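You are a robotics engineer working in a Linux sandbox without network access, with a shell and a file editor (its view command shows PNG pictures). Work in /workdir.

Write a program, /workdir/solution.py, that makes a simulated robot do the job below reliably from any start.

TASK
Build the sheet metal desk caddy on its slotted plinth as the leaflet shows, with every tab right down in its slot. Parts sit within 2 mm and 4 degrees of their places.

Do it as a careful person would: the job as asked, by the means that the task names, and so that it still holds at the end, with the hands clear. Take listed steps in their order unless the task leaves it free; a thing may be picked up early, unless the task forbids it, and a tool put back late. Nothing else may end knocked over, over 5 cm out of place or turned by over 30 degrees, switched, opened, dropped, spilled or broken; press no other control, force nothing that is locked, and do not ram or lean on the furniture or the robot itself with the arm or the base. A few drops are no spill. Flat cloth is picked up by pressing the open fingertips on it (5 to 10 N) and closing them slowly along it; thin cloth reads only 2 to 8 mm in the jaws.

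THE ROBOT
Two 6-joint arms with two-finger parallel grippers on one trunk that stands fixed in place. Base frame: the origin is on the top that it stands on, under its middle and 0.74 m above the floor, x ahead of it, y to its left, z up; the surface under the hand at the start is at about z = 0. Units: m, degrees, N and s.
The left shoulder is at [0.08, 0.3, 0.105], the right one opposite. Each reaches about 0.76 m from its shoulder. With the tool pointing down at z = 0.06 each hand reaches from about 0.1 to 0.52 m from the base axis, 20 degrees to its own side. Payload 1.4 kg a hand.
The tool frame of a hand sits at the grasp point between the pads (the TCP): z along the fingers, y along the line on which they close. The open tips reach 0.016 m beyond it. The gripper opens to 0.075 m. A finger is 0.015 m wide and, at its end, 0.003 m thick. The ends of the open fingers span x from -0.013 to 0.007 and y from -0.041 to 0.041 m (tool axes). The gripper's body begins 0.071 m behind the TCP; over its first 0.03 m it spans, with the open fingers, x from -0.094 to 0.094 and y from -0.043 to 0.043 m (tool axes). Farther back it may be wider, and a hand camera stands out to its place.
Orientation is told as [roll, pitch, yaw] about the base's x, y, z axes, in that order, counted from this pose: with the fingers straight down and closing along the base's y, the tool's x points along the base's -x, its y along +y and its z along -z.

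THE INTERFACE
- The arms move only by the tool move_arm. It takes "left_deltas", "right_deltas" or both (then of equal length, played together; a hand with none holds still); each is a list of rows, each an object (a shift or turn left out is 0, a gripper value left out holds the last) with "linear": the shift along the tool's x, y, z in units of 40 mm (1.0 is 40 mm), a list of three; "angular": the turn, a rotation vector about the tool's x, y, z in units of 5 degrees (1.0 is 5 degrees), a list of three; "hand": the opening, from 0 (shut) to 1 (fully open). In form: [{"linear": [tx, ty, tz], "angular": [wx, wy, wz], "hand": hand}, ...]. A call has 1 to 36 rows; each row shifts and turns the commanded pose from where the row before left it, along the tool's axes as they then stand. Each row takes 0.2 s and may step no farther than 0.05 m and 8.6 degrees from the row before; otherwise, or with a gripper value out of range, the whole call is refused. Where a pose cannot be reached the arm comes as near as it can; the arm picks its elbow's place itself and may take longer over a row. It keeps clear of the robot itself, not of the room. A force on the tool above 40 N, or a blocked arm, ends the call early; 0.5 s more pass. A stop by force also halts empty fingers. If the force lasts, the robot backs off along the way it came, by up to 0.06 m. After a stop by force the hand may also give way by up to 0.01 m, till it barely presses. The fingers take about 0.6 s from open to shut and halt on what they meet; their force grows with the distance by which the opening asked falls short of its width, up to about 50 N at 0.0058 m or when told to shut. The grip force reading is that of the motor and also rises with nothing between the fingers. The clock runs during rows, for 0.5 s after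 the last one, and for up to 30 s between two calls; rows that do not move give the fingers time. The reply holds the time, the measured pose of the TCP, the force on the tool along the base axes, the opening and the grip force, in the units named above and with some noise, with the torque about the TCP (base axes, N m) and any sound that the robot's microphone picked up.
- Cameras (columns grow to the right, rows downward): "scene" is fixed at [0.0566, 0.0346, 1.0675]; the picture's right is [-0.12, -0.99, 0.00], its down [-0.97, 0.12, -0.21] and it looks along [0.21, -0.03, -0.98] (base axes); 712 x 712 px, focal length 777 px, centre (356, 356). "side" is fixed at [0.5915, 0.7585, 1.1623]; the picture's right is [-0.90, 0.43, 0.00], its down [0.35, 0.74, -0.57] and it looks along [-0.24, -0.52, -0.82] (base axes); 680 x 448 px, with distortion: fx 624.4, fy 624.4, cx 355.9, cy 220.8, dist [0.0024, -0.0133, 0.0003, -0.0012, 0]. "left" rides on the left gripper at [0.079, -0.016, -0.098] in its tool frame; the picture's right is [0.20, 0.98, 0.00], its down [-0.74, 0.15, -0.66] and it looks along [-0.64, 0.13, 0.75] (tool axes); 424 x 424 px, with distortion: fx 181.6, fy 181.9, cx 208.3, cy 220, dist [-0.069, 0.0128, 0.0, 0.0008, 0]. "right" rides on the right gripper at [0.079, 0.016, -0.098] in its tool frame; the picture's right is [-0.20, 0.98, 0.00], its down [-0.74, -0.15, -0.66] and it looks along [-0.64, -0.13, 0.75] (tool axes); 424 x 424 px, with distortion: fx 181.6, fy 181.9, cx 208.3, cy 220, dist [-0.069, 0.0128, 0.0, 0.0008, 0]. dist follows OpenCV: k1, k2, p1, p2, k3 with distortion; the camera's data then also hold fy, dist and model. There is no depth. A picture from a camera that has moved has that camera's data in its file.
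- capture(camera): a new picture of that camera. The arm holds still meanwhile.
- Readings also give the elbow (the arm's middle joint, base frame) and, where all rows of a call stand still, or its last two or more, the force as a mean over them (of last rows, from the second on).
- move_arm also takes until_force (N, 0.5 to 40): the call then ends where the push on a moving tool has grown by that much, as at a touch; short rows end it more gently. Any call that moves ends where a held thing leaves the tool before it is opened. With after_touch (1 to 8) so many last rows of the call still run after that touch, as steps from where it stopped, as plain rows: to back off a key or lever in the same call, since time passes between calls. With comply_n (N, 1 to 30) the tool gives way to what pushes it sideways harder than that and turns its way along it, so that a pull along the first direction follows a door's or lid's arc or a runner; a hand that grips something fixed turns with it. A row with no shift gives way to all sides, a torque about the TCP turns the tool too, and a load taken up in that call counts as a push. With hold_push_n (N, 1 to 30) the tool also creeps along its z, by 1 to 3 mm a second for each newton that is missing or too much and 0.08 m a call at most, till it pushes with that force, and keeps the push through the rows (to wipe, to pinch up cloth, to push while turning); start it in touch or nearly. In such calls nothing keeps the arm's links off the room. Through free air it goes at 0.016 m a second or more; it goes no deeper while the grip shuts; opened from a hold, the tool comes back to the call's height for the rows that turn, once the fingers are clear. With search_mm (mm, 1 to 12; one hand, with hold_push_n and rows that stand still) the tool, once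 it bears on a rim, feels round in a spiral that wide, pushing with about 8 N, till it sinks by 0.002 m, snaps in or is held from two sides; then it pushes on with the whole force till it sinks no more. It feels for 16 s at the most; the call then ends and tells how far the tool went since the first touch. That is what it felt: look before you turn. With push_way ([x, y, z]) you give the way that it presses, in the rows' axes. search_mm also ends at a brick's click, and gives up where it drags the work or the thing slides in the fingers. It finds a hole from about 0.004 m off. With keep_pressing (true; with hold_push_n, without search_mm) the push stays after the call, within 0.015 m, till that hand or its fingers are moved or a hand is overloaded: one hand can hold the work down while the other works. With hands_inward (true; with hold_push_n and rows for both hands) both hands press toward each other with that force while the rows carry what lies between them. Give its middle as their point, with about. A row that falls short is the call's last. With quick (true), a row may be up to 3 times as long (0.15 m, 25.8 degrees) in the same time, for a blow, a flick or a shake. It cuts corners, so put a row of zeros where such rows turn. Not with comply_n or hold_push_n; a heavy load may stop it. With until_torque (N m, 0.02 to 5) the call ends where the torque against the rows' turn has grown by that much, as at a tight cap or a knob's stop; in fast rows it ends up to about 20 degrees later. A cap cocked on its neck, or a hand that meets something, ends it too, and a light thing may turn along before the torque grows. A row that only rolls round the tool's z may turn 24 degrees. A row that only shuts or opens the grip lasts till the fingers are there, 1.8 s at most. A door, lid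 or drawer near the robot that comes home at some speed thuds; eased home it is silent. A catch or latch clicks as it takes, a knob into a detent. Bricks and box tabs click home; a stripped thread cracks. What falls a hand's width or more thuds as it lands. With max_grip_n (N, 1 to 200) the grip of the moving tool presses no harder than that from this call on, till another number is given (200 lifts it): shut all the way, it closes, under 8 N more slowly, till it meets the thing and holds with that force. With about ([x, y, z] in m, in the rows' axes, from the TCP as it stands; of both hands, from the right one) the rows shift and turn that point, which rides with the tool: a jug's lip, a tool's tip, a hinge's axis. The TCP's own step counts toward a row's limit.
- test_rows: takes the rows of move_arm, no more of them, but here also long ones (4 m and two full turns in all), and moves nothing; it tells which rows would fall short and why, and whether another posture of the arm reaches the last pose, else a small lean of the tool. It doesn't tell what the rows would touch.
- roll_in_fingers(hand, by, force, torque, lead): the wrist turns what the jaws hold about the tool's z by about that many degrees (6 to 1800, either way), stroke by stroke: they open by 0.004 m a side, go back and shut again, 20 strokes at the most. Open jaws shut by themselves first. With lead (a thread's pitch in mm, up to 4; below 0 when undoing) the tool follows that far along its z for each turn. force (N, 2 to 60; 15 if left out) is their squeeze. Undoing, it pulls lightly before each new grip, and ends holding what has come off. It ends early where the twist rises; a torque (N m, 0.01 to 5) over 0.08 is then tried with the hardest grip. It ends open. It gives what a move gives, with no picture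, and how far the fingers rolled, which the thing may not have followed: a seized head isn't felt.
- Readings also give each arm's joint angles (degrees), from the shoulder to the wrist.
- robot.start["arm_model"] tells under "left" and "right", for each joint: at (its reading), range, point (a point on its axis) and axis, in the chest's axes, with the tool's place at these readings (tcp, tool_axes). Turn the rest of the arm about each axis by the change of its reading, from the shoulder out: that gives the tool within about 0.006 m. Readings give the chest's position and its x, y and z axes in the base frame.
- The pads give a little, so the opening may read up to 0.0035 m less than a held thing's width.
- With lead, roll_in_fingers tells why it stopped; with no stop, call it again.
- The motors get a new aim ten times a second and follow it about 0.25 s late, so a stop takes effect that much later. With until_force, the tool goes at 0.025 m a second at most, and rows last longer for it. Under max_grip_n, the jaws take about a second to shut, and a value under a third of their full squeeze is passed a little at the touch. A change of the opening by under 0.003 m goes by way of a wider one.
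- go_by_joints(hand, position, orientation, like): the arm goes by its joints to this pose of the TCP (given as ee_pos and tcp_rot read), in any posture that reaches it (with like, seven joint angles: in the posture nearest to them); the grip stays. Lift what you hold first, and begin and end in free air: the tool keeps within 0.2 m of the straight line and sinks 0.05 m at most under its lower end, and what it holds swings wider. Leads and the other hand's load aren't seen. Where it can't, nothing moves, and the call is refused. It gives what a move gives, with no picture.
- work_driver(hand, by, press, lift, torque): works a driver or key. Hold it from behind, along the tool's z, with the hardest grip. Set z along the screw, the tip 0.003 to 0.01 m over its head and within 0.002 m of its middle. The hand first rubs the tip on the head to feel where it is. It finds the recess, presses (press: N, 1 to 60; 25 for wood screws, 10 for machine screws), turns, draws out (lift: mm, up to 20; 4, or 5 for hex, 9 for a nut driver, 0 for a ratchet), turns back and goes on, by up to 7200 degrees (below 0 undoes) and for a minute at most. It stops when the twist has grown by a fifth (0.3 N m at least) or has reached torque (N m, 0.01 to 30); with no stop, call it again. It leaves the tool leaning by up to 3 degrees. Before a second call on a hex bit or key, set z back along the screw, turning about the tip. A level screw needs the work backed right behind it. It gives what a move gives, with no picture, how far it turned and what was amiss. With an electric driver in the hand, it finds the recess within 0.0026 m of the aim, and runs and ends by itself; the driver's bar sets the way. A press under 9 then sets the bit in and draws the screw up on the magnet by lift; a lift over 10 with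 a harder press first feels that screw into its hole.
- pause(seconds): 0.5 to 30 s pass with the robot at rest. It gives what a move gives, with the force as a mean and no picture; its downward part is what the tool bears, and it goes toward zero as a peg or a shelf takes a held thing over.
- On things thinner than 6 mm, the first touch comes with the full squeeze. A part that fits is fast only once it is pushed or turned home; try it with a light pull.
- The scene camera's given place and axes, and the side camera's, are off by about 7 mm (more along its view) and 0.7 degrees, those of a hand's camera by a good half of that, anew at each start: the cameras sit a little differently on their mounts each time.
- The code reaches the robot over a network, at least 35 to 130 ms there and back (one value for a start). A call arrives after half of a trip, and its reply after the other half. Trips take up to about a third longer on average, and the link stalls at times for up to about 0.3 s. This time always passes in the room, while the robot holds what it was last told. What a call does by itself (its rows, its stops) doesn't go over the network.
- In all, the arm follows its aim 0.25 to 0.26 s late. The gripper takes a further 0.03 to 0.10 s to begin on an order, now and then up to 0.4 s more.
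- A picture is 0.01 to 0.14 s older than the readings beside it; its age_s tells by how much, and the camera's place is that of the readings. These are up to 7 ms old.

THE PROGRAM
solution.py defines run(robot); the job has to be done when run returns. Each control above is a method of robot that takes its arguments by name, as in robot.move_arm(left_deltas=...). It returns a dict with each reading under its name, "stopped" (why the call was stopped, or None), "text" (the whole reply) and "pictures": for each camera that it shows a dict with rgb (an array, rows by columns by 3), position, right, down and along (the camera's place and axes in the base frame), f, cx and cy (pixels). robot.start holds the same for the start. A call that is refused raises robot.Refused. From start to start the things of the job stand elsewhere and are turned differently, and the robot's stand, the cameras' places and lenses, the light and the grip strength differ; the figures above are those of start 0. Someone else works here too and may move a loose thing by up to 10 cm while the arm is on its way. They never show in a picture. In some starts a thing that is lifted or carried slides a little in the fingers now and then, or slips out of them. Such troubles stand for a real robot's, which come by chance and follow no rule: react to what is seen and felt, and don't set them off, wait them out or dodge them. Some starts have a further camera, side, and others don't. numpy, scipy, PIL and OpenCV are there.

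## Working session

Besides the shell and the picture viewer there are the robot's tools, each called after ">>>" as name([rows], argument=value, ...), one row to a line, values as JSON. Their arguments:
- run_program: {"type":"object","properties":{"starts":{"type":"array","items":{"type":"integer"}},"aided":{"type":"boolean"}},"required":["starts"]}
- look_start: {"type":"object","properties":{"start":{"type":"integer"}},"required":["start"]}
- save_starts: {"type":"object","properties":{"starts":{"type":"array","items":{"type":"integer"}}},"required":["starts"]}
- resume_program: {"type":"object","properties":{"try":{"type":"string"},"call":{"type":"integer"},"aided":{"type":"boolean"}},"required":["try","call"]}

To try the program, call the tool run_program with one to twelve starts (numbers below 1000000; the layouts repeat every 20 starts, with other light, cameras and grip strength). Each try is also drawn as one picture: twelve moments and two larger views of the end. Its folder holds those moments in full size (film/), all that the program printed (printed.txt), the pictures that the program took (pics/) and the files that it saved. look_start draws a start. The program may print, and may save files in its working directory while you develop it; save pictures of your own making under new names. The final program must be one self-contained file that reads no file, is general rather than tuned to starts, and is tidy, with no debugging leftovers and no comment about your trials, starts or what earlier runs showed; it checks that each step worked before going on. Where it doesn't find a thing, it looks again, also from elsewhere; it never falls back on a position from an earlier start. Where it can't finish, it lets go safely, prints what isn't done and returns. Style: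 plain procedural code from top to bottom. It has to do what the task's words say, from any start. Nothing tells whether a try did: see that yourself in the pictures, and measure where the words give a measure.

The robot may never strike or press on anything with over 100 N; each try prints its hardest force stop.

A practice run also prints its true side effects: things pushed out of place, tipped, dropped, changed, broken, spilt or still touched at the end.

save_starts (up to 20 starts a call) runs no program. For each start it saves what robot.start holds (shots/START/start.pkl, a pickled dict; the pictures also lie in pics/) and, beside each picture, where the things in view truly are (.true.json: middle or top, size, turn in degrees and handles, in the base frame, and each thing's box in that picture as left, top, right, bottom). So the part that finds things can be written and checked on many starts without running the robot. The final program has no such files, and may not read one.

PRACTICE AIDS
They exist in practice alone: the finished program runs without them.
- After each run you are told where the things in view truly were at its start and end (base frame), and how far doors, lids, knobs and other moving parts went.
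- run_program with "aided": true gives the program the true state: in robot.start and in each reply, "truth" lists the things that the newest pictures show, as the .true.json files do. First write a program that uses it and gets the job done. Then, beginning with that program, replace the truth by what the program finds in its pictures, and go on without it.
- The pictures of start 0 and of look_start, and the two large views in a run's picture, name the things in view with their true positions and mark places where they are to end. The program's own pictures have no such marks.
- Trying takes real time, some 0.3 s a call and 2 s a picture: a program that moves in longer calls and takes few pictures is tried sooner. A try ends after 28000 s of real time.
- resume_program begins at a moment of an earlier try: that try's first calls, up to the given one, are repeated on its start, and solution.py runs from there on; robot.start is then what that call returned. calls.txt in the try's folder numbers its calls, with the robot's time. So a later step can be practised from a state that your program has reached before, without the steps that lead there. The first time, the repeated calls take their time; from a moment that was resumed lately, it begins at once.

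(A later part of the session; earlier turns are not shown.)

View /workdir/runs/023_start71/film.png

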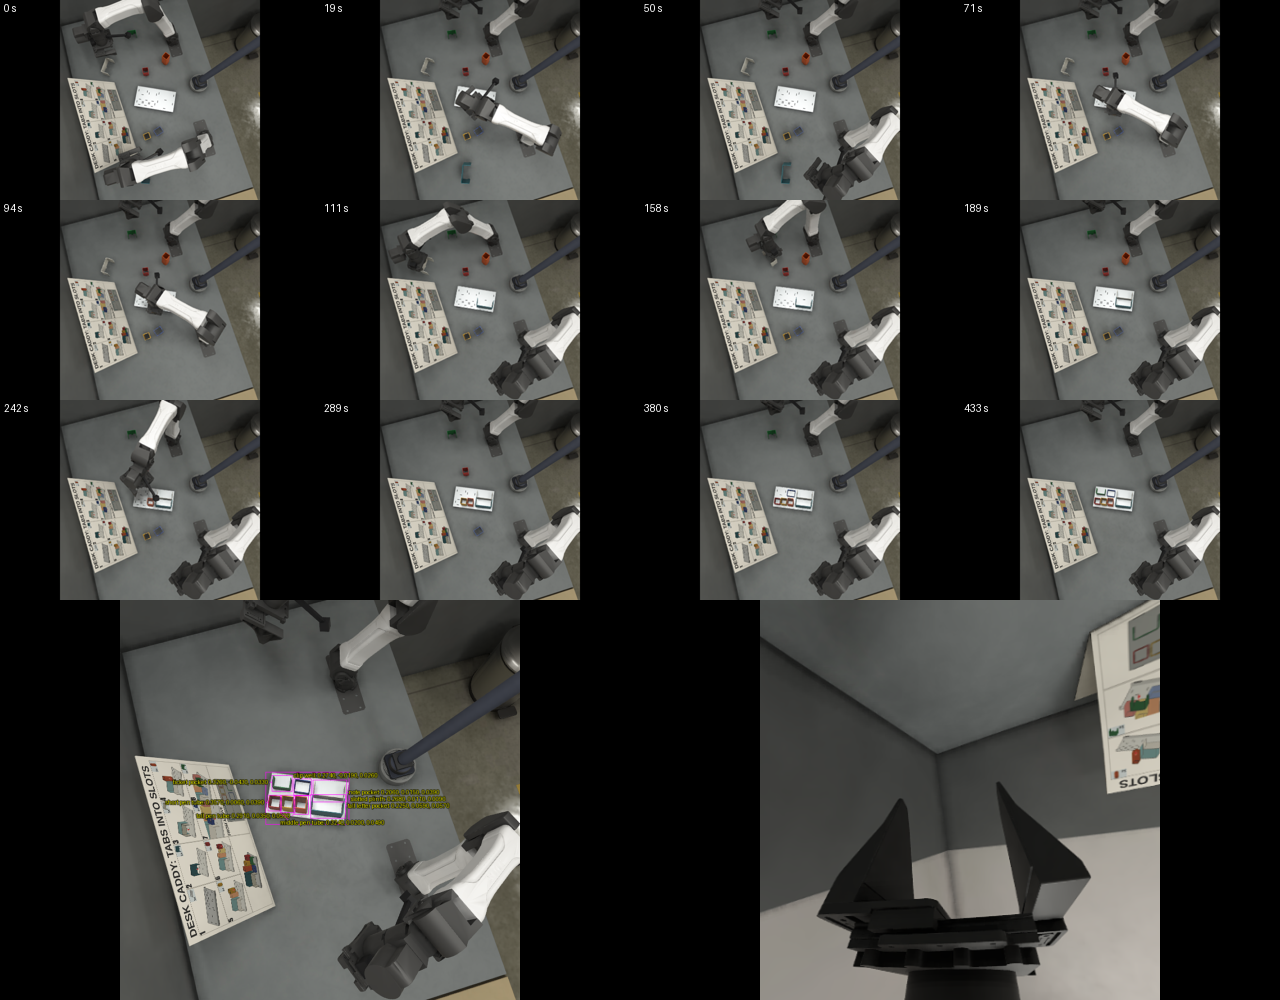

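```bash
cd /workdir; ls runs/023_start71 runs/023_start71/pics | head -30; cat runs/023_start71/printed.txt; sed -n 1,140p runs/023_start71/calls.txt | cut -c1-220
```

```text
runs/023_start71:
calls.txt
film
film.png
pics
printed.txt
solution.py

runs/023_start71/pics:
000_left.json
000_left.png
000_right.json
000_right.png
000_scene.json
000_scene.png
000_side.json
000_side.png
006_scene.json
006_scene.png
009_left.json
009_left.png
012_left.json
012_left.png
014_left.json
014_left.png
017_left.json
017_left.png
021_right.json
021_right.png
024_right.json
The tall letter pocket: it has slid in the fingers.
The note pocket: the hand found no way to its seat.
The note pocket: it has slid in the fingers.
The note pocket: it has slid in the fingers.
The caddy is built.
1 2.4 s move_arm
2 4.8 s move_arm
3 6.2 s move_arm
4 8.3 s move_arm
5 8.4 s capture
6 13.9 s move_arm
7 13.9 s capture
8 19.3 s move_arm
9 19.4 s capture
10 23.5 s move_arm
11 23.6 s capture
12 27.4 s move_arm
13 27.4 s capture
14 33.3 s move_arm
15 37.7 s move_arm
16 37.8 s capture
17 41.7 s move_arm
18 41.7 s capture
19 44.9 s move_arm
20 45.0 s capture
21 48.7 s move_arm
22 49.6 s capture
23 50.6 s capture
24 56.7 s move_arm
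25 56.7 s capture
26 57.7 s move_arm
27 57.8 s capture
28 59.0 s move_arm
29 60.7 s move_arm
30 61.5 s move_arm
31 62.8 s move_arm
32 63.8 s move_arm
33 63.9 s capture
34 71.2 s move_arm
35 71.3 s capture
36 72.6 s move_arm
37 73.7 s move_arm
38 73.8 s capture
39 77.9 s move_arm
40 78.8 s move_arm
41 79.9 s move_arm
42 80.7 s move_arm
43 80.7 s capture
44 82.0 s move_arm
45 83.0 s move_arm
46 83.9 s move_arm
47 84.7 s move_arm
48 84.8 s capture
49 86.2 s move_arm
50 87.2 s move_arm
51 88.3 s move_arm
52 89.1 s move_arm
53 89.9 s move_arm
54 90.6 s move_arm
55 90.7 s capture
56 91.6 s move_arm
57 92.3 s move_arm
58 93.7 s move_arm
59 95.3 s move_arm
60 95.3 s capture
61 99.2 s move_arm
62 99.3 s capture
63 104.4 s move_arm
64 104.5 s capture
65 105.5 s move_arm
66 105.6 s capture
67 106.7 s move_arm
68 108.2 s move_arm
69 109.0 s move_arm
70 110.4 s move_arm
71 111.3 s move_arm
72 111.4 s capture
73 120.5 s move_arm
74 121.3 s move_arm
75 122.3 s move_arm
76 122.4 s capture
77 126.0 s move_arm
78 135.0 s move_arm
79 137.4 s move_arm
80 137.6 s capture
81 139.2 s move_arm
82 139.9 s move_arm
83 140.9 s move_arm
84 141.7 s move_arm
85 142.5 s move_arm
86 143.2 s move_arm
87 144.7 s move_arm
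88 146.2 s move_arm
89 149.4 s move_arm
90 149.5 s capture
91 155.4 s move_arm
92 155.5 s capture
93 156.7 s move_arm
94 158.3 s move_arm
95 159.7 s move_arm
96 160.7 s move_arm
97 160.7 s capture
98 168.3 s move_arm
99 168.4 s capture
100 169.8 s move_arm
101 170.8 s move_arm
102 170.9 s capture
103 172.3 s move_arm
104 173.3 s move_arm
105 174.0 s move_arm
106 174.8 s move_arm
107 175.8 s move_arm
108 176.6 s move_arm
109 177.3 s move_arm
110 178.1 s move_arm
111 178.9 s move_arm
112 178.9 s capture
113 179.8 s move_arm
114 180.6 s move_arm
115 181.8 s move_arm
116 183.4 s move_arm
117 183.4 s capture
118 188.7 s move_arm
119 188.7 s capture
120 200.5 s move_arm
121 200.6 s capture
122 201.7 s move_arm
123 201.7 s capture
124 202.7 s move_arm
125 202.8 s capture
126 203.9 s move_arm
127 205.6 s move_arm
128 207.0 s move_arm
129 207.9 s move_arm
130 208.0 s capture
131 213.9 s move_arm
132 213.9 s capture
133 215.3 s move_arm
134 216.1 s move_arm
135 217.0 s move_arm
136 217.8 s move_arm
137 217.9 s capture
138 219.2 s move_arm
139 220.2 s move_arm
140 221.4 s move_arm
```

```bash
cd /workdir; cat src/h_job.py
```

```text
# ---------------------------------------------------------------- handling a part

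# The joints that a lift leaves still are turned this far and back, so their friction always ends on one side.
SHAKE = np.array([0.6, 0, 0, 0, -0.9, 0.9]) * DEG


def failure(job, name, tool, reason):
    """The setback of a step that went wrong at this tool pose, which later tries will shun."""
    job["failed"][name].append(tool)
    if len(job["failed"][name]) > 1:
        job["upset"].add(name)
    return Setback(reason)


def best_fit(view, members, guess, known, screens, near, far):
    """The best fit from the guess and the near starts, and from the far ones until one matches well."""
    fits = [fit_body(view, members, guess, known, screens, (3, 2, 1.5, 1.2), start) for start in [guess, *near]]
    for start in far:
        if max(fit["share"] for fit in fits) > 0.8:
            break
        fits.append(fit_body(view, members, guess, known, screens, start=start))
    most = max(fit["count"] for fit in fits)
    return max(fits, key=lambda fit: fit["match"] * (fit["count"] > 0.6 * most))


def has_slid(grasp, later):
    slide = untwist(inv(grasp) @ later)
    return bool(norm(slide[:3]) > 3 * MM or norm(slide[3:]) > 4 * DEG)


def see_held(job, view, screens=NO_SOLIDS):
    """Measures how the held part sits in the fingers; gives its fit, or None where it isn't there.

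    What an earlier, fuller view told is kept, unless the part has plainly slid since.
    """
    held = job["held"]
    members, screens = [(MODEL[held["name"]], SAME)], np.concatenate([view["screens"], screens])
    to_camera, place = inv(job[held["hand"]]["mount"]), inv(held["grasp"])
    fit = best = held["best"]
    if best:
        give = inv(moved_to(spread(0.1, 0.1), inv(to_camera) @ best["pose"]))
        fit = fit_body(view, members, best["pose"], inv(2 * inv(best["info"]) + give), screens, (2, 1.5, 1.2))
    if not best or fit["match"] < 0.9 * held["match"] or fit["share"] < 0.55:
        slides = sorted(itertools.product((0, -3, 3, -7, 7), (0, 3, -3, 7, -7, 13), (0, -8, 8, -18, 18)),
                        key=lambda slide: norm(np.array(slide)))
        starts = [to_camera @ shift(x * MM, 0, z * MM) @ turn(1, angle * DEG) @ place for x, z, angle in slides]
        pinched = moved_to(spread(np.array([4, 0.6, 4]), np.array([0.7, 4, 0.7])), place)
        fresh = best_fit(view, members, to_camera @ place, pinched, screens, starts[1:9], starts[9::2])
        for _ in range(2 * has_slid(held["grasp"], inv(fresh["pose"]) @ to_camera)):
            fresh = fit_body(view, members, fresh["pose"], pinched, screens, (3, 2, 1.5, 1.2))
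        print("DEV fresh %.2f %.2f %d" % (fresh["match"], fresh["share"], fresh["count"]), fit and "was %.2f" % fit["match"])
        if not best or (fresh["match"] > fit["match"] + 0.1 and fresh["count"] > 0.9 * fit["count"]):
            fit = held["best"] = fresh
    held["match"] = fit["match"]
    print("DEV held %.2f %.2f %d" % (fit["match"], fit["share"], fit["count"]), dev(untwist(inv(to_camera) @ fit["pose"] @ inv(place))))
    if fit["share"] < (0.4 if best and held["best"] is best else 0.55) or fit["count"] < 20:
        return None
    held["grasp"] = inv(fit["pose"]) @ to_camera
    return fit


def see_assembly(job, view, screens=NO_SOLIDS):
    """Measures where the plinth stands; gives its fit, or None where it isn't near its last place."""
    plinth = job["pose"][PLINTH]
    guess = inv(view["pose"]) @ plinth
    starts = [guess @ shift(x * MM, y * MM) for x, y in itertools.product((0, -5, 5), repeat=2)]
    fit = best_fit(view, assembly_of(job), guess, resting(plinth, 4, 1.5, 2, 0.5),
                   np.concatenate([view["screens"], screens]), [], starts)
    print("DEV asm %.2f %.2f %d" % (fit["match"], fit["share"], fit["count"]), dev(untwist(inv(guess) @ fit["pose"])))
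    return fit if fit["share"] >= 0.55 and fit["count"] >= 30 else None


def jaw_opening(job, hand, name, way, width):
    """The opening that keeps the fingers farthest from both the part and its neighbours along a way."""
    gaps, room = np.arange(LOOSE, SPARE + 0.1 * MM, 0.5 * MM), surroundings(job, hand, [name])
    free = [min(gap, clearance(job[hand], way, width + 2 * gap, room).min()) for gap in gaps]
    print("DEV gap", gaps[np.argmax(free)] / MM, max(free) / MM)
    return width + 2 * gaps[np.argmax(free)]


def approach(job, name, plan):
    """Brings the open fingers before a part; gives its pose as their own camera sees it."""
    hand, grasp, width = plan["hand"], plan["grasp"], plan["width"]
    arm, planned = job[hand], job["pose"][name]
    way = way_out(arm, planned @ grasp)
    if not (park(job, other_hand(hand)) and travel(job, hand, way[-1], jaw_opening(job, hand, name, way, width))):
        raise failure(job, name, planned @ grasp, "the hand found no way to it")
    for _ in range(3):
        near = [other for other in loose_parts(job) if other in job["pose"] and norm((job["pose"][other] - planned)[:3, 3]) < 0.2]
        seen = note_parts(job, look(job, hand), near).get(name)
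        if seen is None:
            park(job, hand)
            del job["pose"][name]
            raise failure(job, name, planned @ grasp, "it doesn't show where it was")
        symmetry = min(MODEL[name]["alike"], key=lambda T: apart(seen @ T, planned))
        seen, known = seen @ symmetry, job["pose"][name] @ symmetry
        print("DEV pick", dev(untwist(inv(planned) @ seen)))
        if norm((known - planned)[:3, 3]) > 0.015 or apart(known, planned) > 0.06:
            raise failure(job, name, planned @ grasp, "it doesn't stand as it did")
        way, check = (way_out(arm, pose @ grasp, 0.5 * DEG) for pose in (seen, known))
        if np.isnan([way, check]).any() or clearance(arm, check, width + 2 * LOOSE, surroundings(job, hand, [name])).min() < -MM:
            raise failure(job, name, planned @ grasp, "there is no room for the hand")
        if short_of(arm, way[-1]) < 7 * MM:
            break
        play(job, hand, way[-1:])
    return seen


def pick(job, name, plan):
    """Takes a part off the table."""
    hand, grasp, width = plan["hand"], plan["grasp"], plan["width"]
    arm, seen = job[hand], approach(job, name, plan)
    way = way_out(arm, seen @ grasp, 0.5 * DEG)
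    stopped = play(job, hand, way[:2:-1]) or play(job, hand, way[2::-1], until_force=14)
    print("DEV down", dev(untwist(inv(seen @ grasp) @ tool_of(arm))))
    if short_of(arm, way[0]) > 3 * MM and not stopped:
        play(job, hand, way[:1], until_force=10)
        print("DEV down", dev(untwist(inv(seen @ grasp) @ tool_of(arm))))
    if short_of(arm, way[0]) < 7 * MM:
        set_jaws(job, hand, 0)
        if arm["opening"] > EMPTY and abs(arm["opening"] - width) < 5 * MM:
            # The jaws square the part up between them; it may be off only in their plane.
            off = untwist(inv(seen @ grasp) @ tool_of(arm)) * [1, 0, 1, 0, 1, 0]
            job["held"] = dict(name=name, hand=hand, grasp=grasp @ twist(off), width=width, best=None)
            del job["pose"][name]
            rise(job, hand, LIFT + 4 * MM)
            print("DEV lifted", arm["opening"])
            if see_held(job, look(job, hand)):
                return
            bear_down(job, hand, LIFT + 4 * MM)
            job["held"], job["pose"][name] = None, seen
        set_jaws(job, hand, max(jaw_opening(job, hand, name, way, width), arm["opening"] + 2 * LOOSE))
    play(job, hand, way[1:])
    raise failure(job, name, seen @ grasp, "the fingers didn't get hold of it")


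def sight(job):
    """The held part's pose in the frame of its nearest seat, from a new picture of both, less what it seems too high."""
    held = job["held"]
    name, arm = held["name"], job[held["hand"]]
    view = look(job, held["hand"])
    part = see_held(job, view, built_solids(job) @ view["pose"])
    if not part:
        raise failure(job, name, tool_of(arm), "it doesn't show in the fingers as it did")
    view["screens"] = np.concatenate([view["screens"], MODEL[name]["planes"] @ inv(part["pose"])])
    plinth = see_assembly(job, view) or find_assembly(job, view)
    if not plinth:
        job["upset"].add(PLINTH)
        raise failure(job, name, tool_of(arm), "the plinth doesn't show where it was")
    move_assembly(job, view, plinth)
    poses = inv(plinth["pose"] @ inv(job["pose"][PLINTH]) @ seats(job, name)) @ part["pose"]
    pose = poses[np.argmax(poses[:, 0, 0])]
    eye = (pose @ inv(part["pose"]))[:3, 3] - [0, 0, MODEL[name]["height"] / 3]
    held["sight line"] = eye / max(eye[2], 0.5 * norm(eye))
    pose = shift(*(-held["too high"] * held["sight line"])) @ pose
    held["anchor"] = pose @ held["grasp"] @ inv(tool_of(arm))
    print("DEV sight", dev(untwist(pose)), "tips", (tab_offsets(name, pose).mean(0) / MM).round(2), "F", arm["force"])
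    return pose


def felt(job):
    """The held part's pose in the frame of its seat, by the readings since the last picture."""
    held = job["held"]
    return held["anchor"] @ tool_of(job[held["hand"]]) @ inv(held["grasp"])


def posture_for(job, pose):
    """The joint angles that bring the held part to a pose in the frame of its seat."""
    held, arm = job["held"], job[job["held"]["hand"]]
    q = joints_for(arm["base"], inv(held["anchor"]) @ pose @ held["grasp"])
    if np.isnan(q).any():
        raise failure(job, held["name"], tool_of(arm), "the arm doesn't reach its seat")
    return q


def tab_offsets(name, pose):
    """How far the tabs' tips are from their places, for a pose in the seat's frame."""
    return apply(pose, MODEL[name]["tips"]) - MODEL[name]["tips"]


def is_seated(name, pose):
    """Whether a pose in the seat's frame is that of a part with every tab right down."""
    offsets = tab_offsets(name, pose)
    return np.abs(offsets[:, :2]).max() < 2.5 * MM and offsets[:, 2].max() < 2.5 * MM and tilt_of(pose) < 2.5 * DEG


def is_near(pose, mm, degrees):
    """Whether a pose in the seat's frame lies so near to straight over the slots."""
    return norm(pose[:2, 3]) < mm * MM and norm(untwist(pose)[3:]) < degrees * DEG


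def check_grasp(job, planned):
    """Makes sure that the held part still sits in the fingers as it did when its way was planned."""
    if has_slid(planned, job["held"]["grasp"]):
        raise Setback("it has slid in the fingers")


def bear_down(job, hand, drop, force=2.0):
    """Lowers a hand by drop, and on in short steps until it bears on something with about this force."""
    arm, stalls = job[hand], 0
    for step in [drop] + [3.5 * MM] * 12:
        before = tool_of(arm)[2, 3]
        if rise(job, hand, -step, pace=4 * MM):
            break
        stalls = stalls + 1 if before - tool_of(arm)[2, 3] < 1 * MM else 0
        print("DEV   bear %.1f sank %.1f" % (step / MM, (before - tool_of(arm)[2, 3]) / MM), arm["force"])
        if arm["force"][2] > force + 7 or stalls > force / 2.5 + (arm["force"][2] < force):
            break


def ease_off(job, hand):
    """Takes a hand's weight off what it bears on, without lifting it."""
    arm = job[hand]
    level = tool_of(arm)[2, 3]
    for _ in range(6):
        if arm["force"][2] < 2 or tool_of(arm)[2, 3] > level + 0.4 * MM:
            break
        rise(job, hand, max(2.5, arm["force"][2] - 2) * MM)


def hover(job, planned):
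    """Brings the held part from beside its seat to just over its slots."""
    hand, pose = job["held"]["hand"], sight(job)
    check_grasp(job, planned)
    if not is_near(pose, 25, 20):
        raise failure(job, job["held"]["name"], tool_of(job[hand]), "it isn't beside its seat")
    for tries in range(4):
        if play(job, hand, [posture_for(job, shift(z=TAB + (8 if tries == 0 else 5) * MM))], pace=5 * MM):
            break
        print("DEV hover", dev(untwist(felt(job))))
        if is_near(felt(job), 1.5, 1.5) and felt(job)[2, 3] < TAB + 9 * MM:
            break


def tap_in(job, planned):
    """Sets the held part down on its slots, correcting each miss by sight, until it sits in them."""
    held = job["held"]
    name, hand, arm = held["name"], held["hand"], job[held["hand"]]
    # The pictures tell the slots' place only to a fraction of a millimetre; each miss rules out a little more.
    aims = np.array(list(itertools.product(np.arange(-2, 2.1, 0.2), repeat=2))) * MM
    odds = 1 / (1 + (norm(aims + 0.35 * MM * unit(held["sight line"][:2])) / (0.8 * MM)) ** 2) ** 2
    window = np.exp(-(cdist(aims, aims) / (0.8 * MM)) ** 2)
    drop, levels = felt(job)[2, 3] - TAB + 3 * MM, []
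    for _ in range(12):
        bear_down(job, hand, drop)
        pose = sight(job)
        for force in (5, 8, 11):
            if not is_near(pose, 8, 6) or is_seated(name, pose) or tab_offsets(name, pose)[:, 2].mean() > TAB - 2.5 * MM:
                break
            play(job, hand, [posture_for(job, shift(z=pose[2, 3] - 2 * MM))])
            bear_down(job, hand, 2 * MM, force)
            pose = sight(job)
        if is_seated(name, pose):
            print("DEV seated after misses")
            return
        check_grasp(job, planned)
        if not is_near(pose, 8, 6):
            break
        tips = tab_offsets(name, pose)
        # The tabs stand on the plinth, which settles what the picture leaves open along its line of sight.
        height = (tips[:, 2].min() + tips[:, 2].mean()) / 2
        allowed = held["too high"]
        if height + allowed > TAB - 2.5 * MM:
            levels.append(height + allowed)
            held["too high"] = np.clip(0.8 * (np.median(levels) - TAB), -1 * MM, 4 * MM)
        miss = (tips.mean(0) - (held["too high"] - allowed) * held["sight line"])[:2]
        odds *= 1 - 0.7 * np.exp(-(np.abs(aims - miss).max(1) / (0.5 * MM)) ** 4)
        step = 0.7 * (aims[np.argmax(window @ odds)] - miss)
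        tabs = shift(*(MODEL[name]["tips"] + tips).mean(0))
        lift = max(TAB - height, 0) + max(arm["force"][2], 0) / 0.8 * MM + 9 * MM
        q = posture_for(job, shift(*step, lift) @ tabs @ twist(np.r_[0, 0, 0, -0.6 * untwist(pose)[3:]]) @ inv(tabs) @ pose)
        print("DEV miss", (miss / MM).round(2), "step", (step / MM).round(2), "lift %.1f" % (lift / MM))
        play(job, hand, [q + SHAKE], pace=5 * MM)
        for _ in range(4):
            if felt(job)[2, 3] < max(pose[2, 3], TAB) + 2 * MM:
                rise(job, hand, 4 * MM)
        drop = felt(job)[2, 3] - max(pose[2, 3], TAB - 1 * MM) + 1 * MM
        print("DEV   up", dev(untwist(felt(job))))
        play(job, hand, [joints_for(arm["base"], shift(z=-5 * MM) @ tool_of(arm)) - SHAKE], pace=3 * MM)
    raise failure(job, name, tool_of(arm), "its tabs didn't find their slots")


def release(job):
    """Lets go of the held part where it stands, and draws the hand off it."""
    held = job["held"]
    name, hand, arm = held["name"], held["hand"], job[held["hand"]]
    ease_off(job, hand)
    way = way_out(arm, tool_of(arm), -1 * DEG)
    way = np.vstack([arm["q"], way[1:][np.isfinite(way[1:, 0])]])
    job["held"], job["pose"][name] = None, tool_of(arm) @ inv(held["grasp"])
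    set_jaws(job, hand, jaw_opening(job, hand, name, way, held["width"]))
    play(job, hand, way)


def shows_seated(job, view, name):
    """Whether a picture shows a built part in its slots; along the line of sight it tells less than across it."""
    model, rest = MODEL[name], dict(job, placed=[other for other in job["placed"] if other != name])
    plinth = see_assembly(rest, view, model["planes"] @ inv(job["pose"][name]) @ view["pose"])
    if not plinth:
        return False
    to_camera = plinth["pose"] @ inv(job["pose"][PLINTH])
    seat, screens = to_camera @ job["pose"][name], np.concatenate([view["screens"], built_solids(rest) @ inv(to_camera)])
    part = best_fit(view, [(model, SAME)], seat, spread(3, 2), screens, [seat @ shift(z=z) for z in (TAB / 2, TAB)], [])
    wanted, found = apply(np.array([seat, part["pose"]]), model["middle"])[:, 0]
    across, along = norm(np.cross(found - wanted, unit(wanted))), (found - wanted) @ unit(wanted)
    angle = norm(untwist(inv(seat) @ part["pose"])[3:])
    print("DEV check", name, "%.2f %d across %.1f along %.1f angle %.1f" % (part["share"], part["count"], across / MM, along / MM, angle / DEG), dev(untwist(inv(seat) @ part["pose"])))
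    return part["share"] > 0.55 and part["count"] >= 20 and across < 2 * MM and abs(along) < 6 * MM and angle < 4 * DEG


def check_seats(job, names, view):
    """Makes sure that built parts sit in their slots, from more sides if need be; any that don't count as loose."""
    doubtful = [name for name in names if not shows_seated(job, view, name)]
    while doubtful:
        name = doubtful[0]
        for view in close_views(job, apply(job["pose"][name], MODEL[name]["hull"][1::2] * [1.2, 1.2, 1]), 4):
            doubtful = [other for other in doubtful if not shows_seated(job, view, other)]
            if name not in doubtful:
                break
        else:
            print(f"The {name} doesn't show in its slots.")
            doubtful.remove(name)
            job["placed"].remove(name)
            job["upset"] |= {name, PLINTH}


def seat_part(job, seat):
    """Carries the held part to its seat and leaves it there."""
    held = job["held"]
    name, hand, arm, planned = held["name"], held["hand"], job[held["hand"]], held["grasp"]
    if not travel(job, hand, leaned_out(arm, staging(job, name, seat) @ planned, 0.5 * DEG)):
        raise failure(job, name, seat @ planned, "the hand found no way to its seat")
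    held["too high"] = 0.0
    try:
        hover(job, planned)
        tap_in(job, planned)
    except Setback:
        if job["held"]:
            held["best"] = None
            rise(job, hand, max(0, seat[2, 3] + LIFT + 8 * MM - (tool_of(arm) @ inv(held["grasp"]))[2, 3]))
        raise
    release(job)
    job["pose"][name] = min(seats(job, name), key=lambda pose: apart(pose, seat))
    job["placed"].append(name)
    check_seats(job, [name], look(job, hand))


def put_down(job, spot):
    """Stands or lays the held part on the table."""
    held = job["held"]
    name, hand, arm = held["name"], held["hand"], job[held["hand"]]
    if not travel(job, hand, leaned_out(arm, shift(z=LIFT) @ spot @ held["grasp"], 0.5 * DEG)):
        raise failure(job, name, spot @ held["grasp"], "the hand found no way to a free place")
    if not see_held(job, look(job, hand)) or not stands(spot):
        job["upset"].add(name)
    for height in (8 * MM, 4 * MM):
        play(job, hand, [leaned_out(arm, shift(z=height) @ spot @ held["grasp"], -1 * DEG)], pace=6 * MM)
    bear_down(job, hand, 6 * MM)
    release(job)


def nudge(job, name):
    """Pushes a part along the table, out of a place where no grasp gets at it."""
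    push = plan_nudge(job, name)
    if not push:
        raise Stuck(f"no hand gets at the {name}")
    hand, way = push
    start, end = tool_at(job[hand]["base"], way[[0, -1]])
    print("DEV nudge", hand, start[:3, 3].round(3), end[:3, 3].round(3), start[:3, 2].round(2))
    set_jaws(job, hand, 0)
    if park(job, other_hand(hand)) and travel(job, hand, way[0]):
        play(job, hand, way[1:], until_force=14)
        play(job, hand, way[:1])
        job["pose"][name] = shift(*(end - start)[:3, 3]) @ job["pose"][name]
        job["upset"].add(name)
    raise failure(job, name, start, "no grasp got at it, so it needs a push and a new look")


# ---------------------------------------------------------------- the job

def next_step(job, name):
    plan = plan_part(job, name)
    if not plan and job["held"]:
        let_go(job)
        raise Setback("it can't be carried on as it is held")
    if not plan:
        nudge(job, name)
    print("DEV plan", name, plan["hand"], plan["width"], dev(untwist(plan["grasp"] @ FINGERS_DOWN)), plan["seat"], plan["pose"][:3, 3].round(3), "%.1f" % plan["cost"], "t", job["reply"]["clock"])
    return plan


def build_in(job, name):
    """Takes one part from wherever it is to its seat."""
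    for _ in range(20):
        try:
            if not job["held"] or PLINTH in job["upset"]:
                take_stock(job)
            if not job["held"]:
                if name not in job["pose"]:
                    raise Stuck(f"the {name} is nowhere to be seen")
                pick(job, name, next_step(job, name))
            plan = next_step(job, name)
            (seat_part if plan["seat"] else put_down)(job, plan["pose"])
        except Setback as reason:
            print(f"The {name}: {reason}.")
        if name in job["placed"]:
            return
    raise Stuck(f"the {name} won't go into its seat")


def build(job):
    """Builds the parts in, in the leaflet's order, and looks the whole over."""
    for _ in range(3):
        for name in loose_parts(job):
            build_in(job, name)
        park_both(job)
        for view in close_views(job, apply(job["pose"][PLINTH], block(-100, 100, -50, 50, 90, 90)), 1):
            check_seats(job, job["placed"], view)
        if not loose_parts(job):
            return
    raise Stuck("the parts don't stay in their slots")


def let_go(job):
    """Sets the held part down on a free place, or else on whatever lies under it."""
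    held = job["held"]
    name, hand, arm = held["name"], held["hand"], job[held["hand"]]
    room, (spots, costs) = surroundings(job, hand), free_spots(job, name, MODEL[name]["rests"])
    for spot in spots[np.argsort(costs + 4 * apart(spots @ held["grasp"], tool_of(arm)))]:
        if np.isfinite(access(job, hand, name, room, spot, held["grasp"][None], held["width"], False, 1 * DEG)[0]):
            with contextlib.suppress(Setback):
                put_down(job, spot)
            break
    if job["held"]:
        with contextlib.suppress(Setback):
            rise(job, hand, -apply(tool_of(arm) @ inv(held["grasp"]), MODEL[name]["hull"])[:, 2].min(), until_force=10)
            release(job)


def run(robot):
    job = set_out(robot)
    try:
        survey(job)
        build(job)
        print("The caddy is built.")
    except (Stuck, robot.Refused) as reason:
        print(f"Stopped: {reason}. Not built in:", ", ".join(name for name in DESIGN if name not in job["placed"]))
        if job["held"]:
            let_go(job)
    park_both(job)
```

```bash
cd /workdir; ls runs/023_start71/pics | grep png | tr '\n' ' '; ls runs/023_start71/film; cat > dev/t42.py <<'E'
import sys,glob,cv2,numpy as np
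run=sys.argv[1];a,b=int(sys.argv[2]),int(sys.argv[3]);cols=int(sys.argv[4]) if len(sys.argv)>4 else 5
fs=[f for f in sorted(glob.glob(f'/workdir/runs/{run}/pics/*.png')) if a<=int(f.split('/')[-1][:3])<=b]
ims=[]
for f in fs:
    im=cv2.resize(cv2.imread(f),(380,380),interpolation=cv2.INTER_AREA);cv2.putText(im,f.split('/')[-1][:-4],(4,18),0,.6,(0,255,255),2);ims.append(im)
while len(ims)%cols: ims.append(ims[0]*0)
cv2.imwrite('/workdir/v/a.png',np.vstack([np.hstack(ims[i:i+cols]) for i in range(0,len(ims),cols)]))
E
python dev/t42.py 023_start71 34 125 5
python - <<'E'
import cv2,glob,numpy as np
fs=sorted(glob.glob('/workdir/runs/023_start71/film/*'))
print(fs)
im=cv2.imread(fs[0]);print(im.shape)
E
```

```text
000_left.png 000_right.png 000_scene.png 000_side.png 006_scene.png 009_left.png 012_left.png 014_left.png 017_left.png 021_right.png 024_right.png 026_right.png 029_scene.png 030_scene.png 033_left.png 035_left.png 042_left.png 045_left.png 048_left.png 054_left.png 060_left.png 068_left.png 074_left.png 077_scene.png 079_right.png 082_right.png 089_right.png 094_right.png 099_right.png 110_scene.png 112_right.png 118_right.png 121_right.png 124_right.png 135_right.png 140_right.png 143_scene.png 146_right.png 148_right.png 150_right.png 155_right.png 158_right.png 163_right.png 168_right.png 174_right.png 180_right.png 184_right.png 187_right.png 189_right.png 191_scene.png 193_left.png 195_left.png 202_left.png 204_left.png 210_left.png 215_left.png 217_scene.png 219_right.png 224_right.png 227_right.png 232_right.png 237_right.png 242_right.png 250_right.png 254_right.png 256_scene.png 258_left.png 263_left.png 266_left.png 270_left.png 277_left.png 281_left.png 284_scene.png 286_right.png 288_right.png 293_right.png 295_right.png 301_right.png 306_right.png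 313_right.png 317_right.png 321_right.png 00_0s.png
01_19s.png
02_50s.png
03_71s.png
04_94s.png
05_111s.png
06_158s.png
07_189s.png
08_242s.png
09_289s.png
10_380s.png
11_433s.png
['/workdir/runs/023_start71/film/00_0s.png', '/workdir/runs/023_start71/film/01_19s.png', '/workdir/runs/023_start71/film/02_50s.png', '/workdir/runs/023_start71/film/03_71s.png', '/workdir/runs/023_start71/film/04_94s.png', '/workdir/runs/023_start71/film/05_111s.png', '/workdir/runs/023_start71/film/06_158s.png', '/workdir/runs/023_start71/film/07_189s.png', '/workdir/runs/023_start71/film/08_242s.png', '/workdir/runs/023_start71/film/09_289s.png', '/workdir/runs/023_start71/film/10_380s.png', '/workdir/runs/023_start71/film/11_433s.png']
(400, 640, 3)
```

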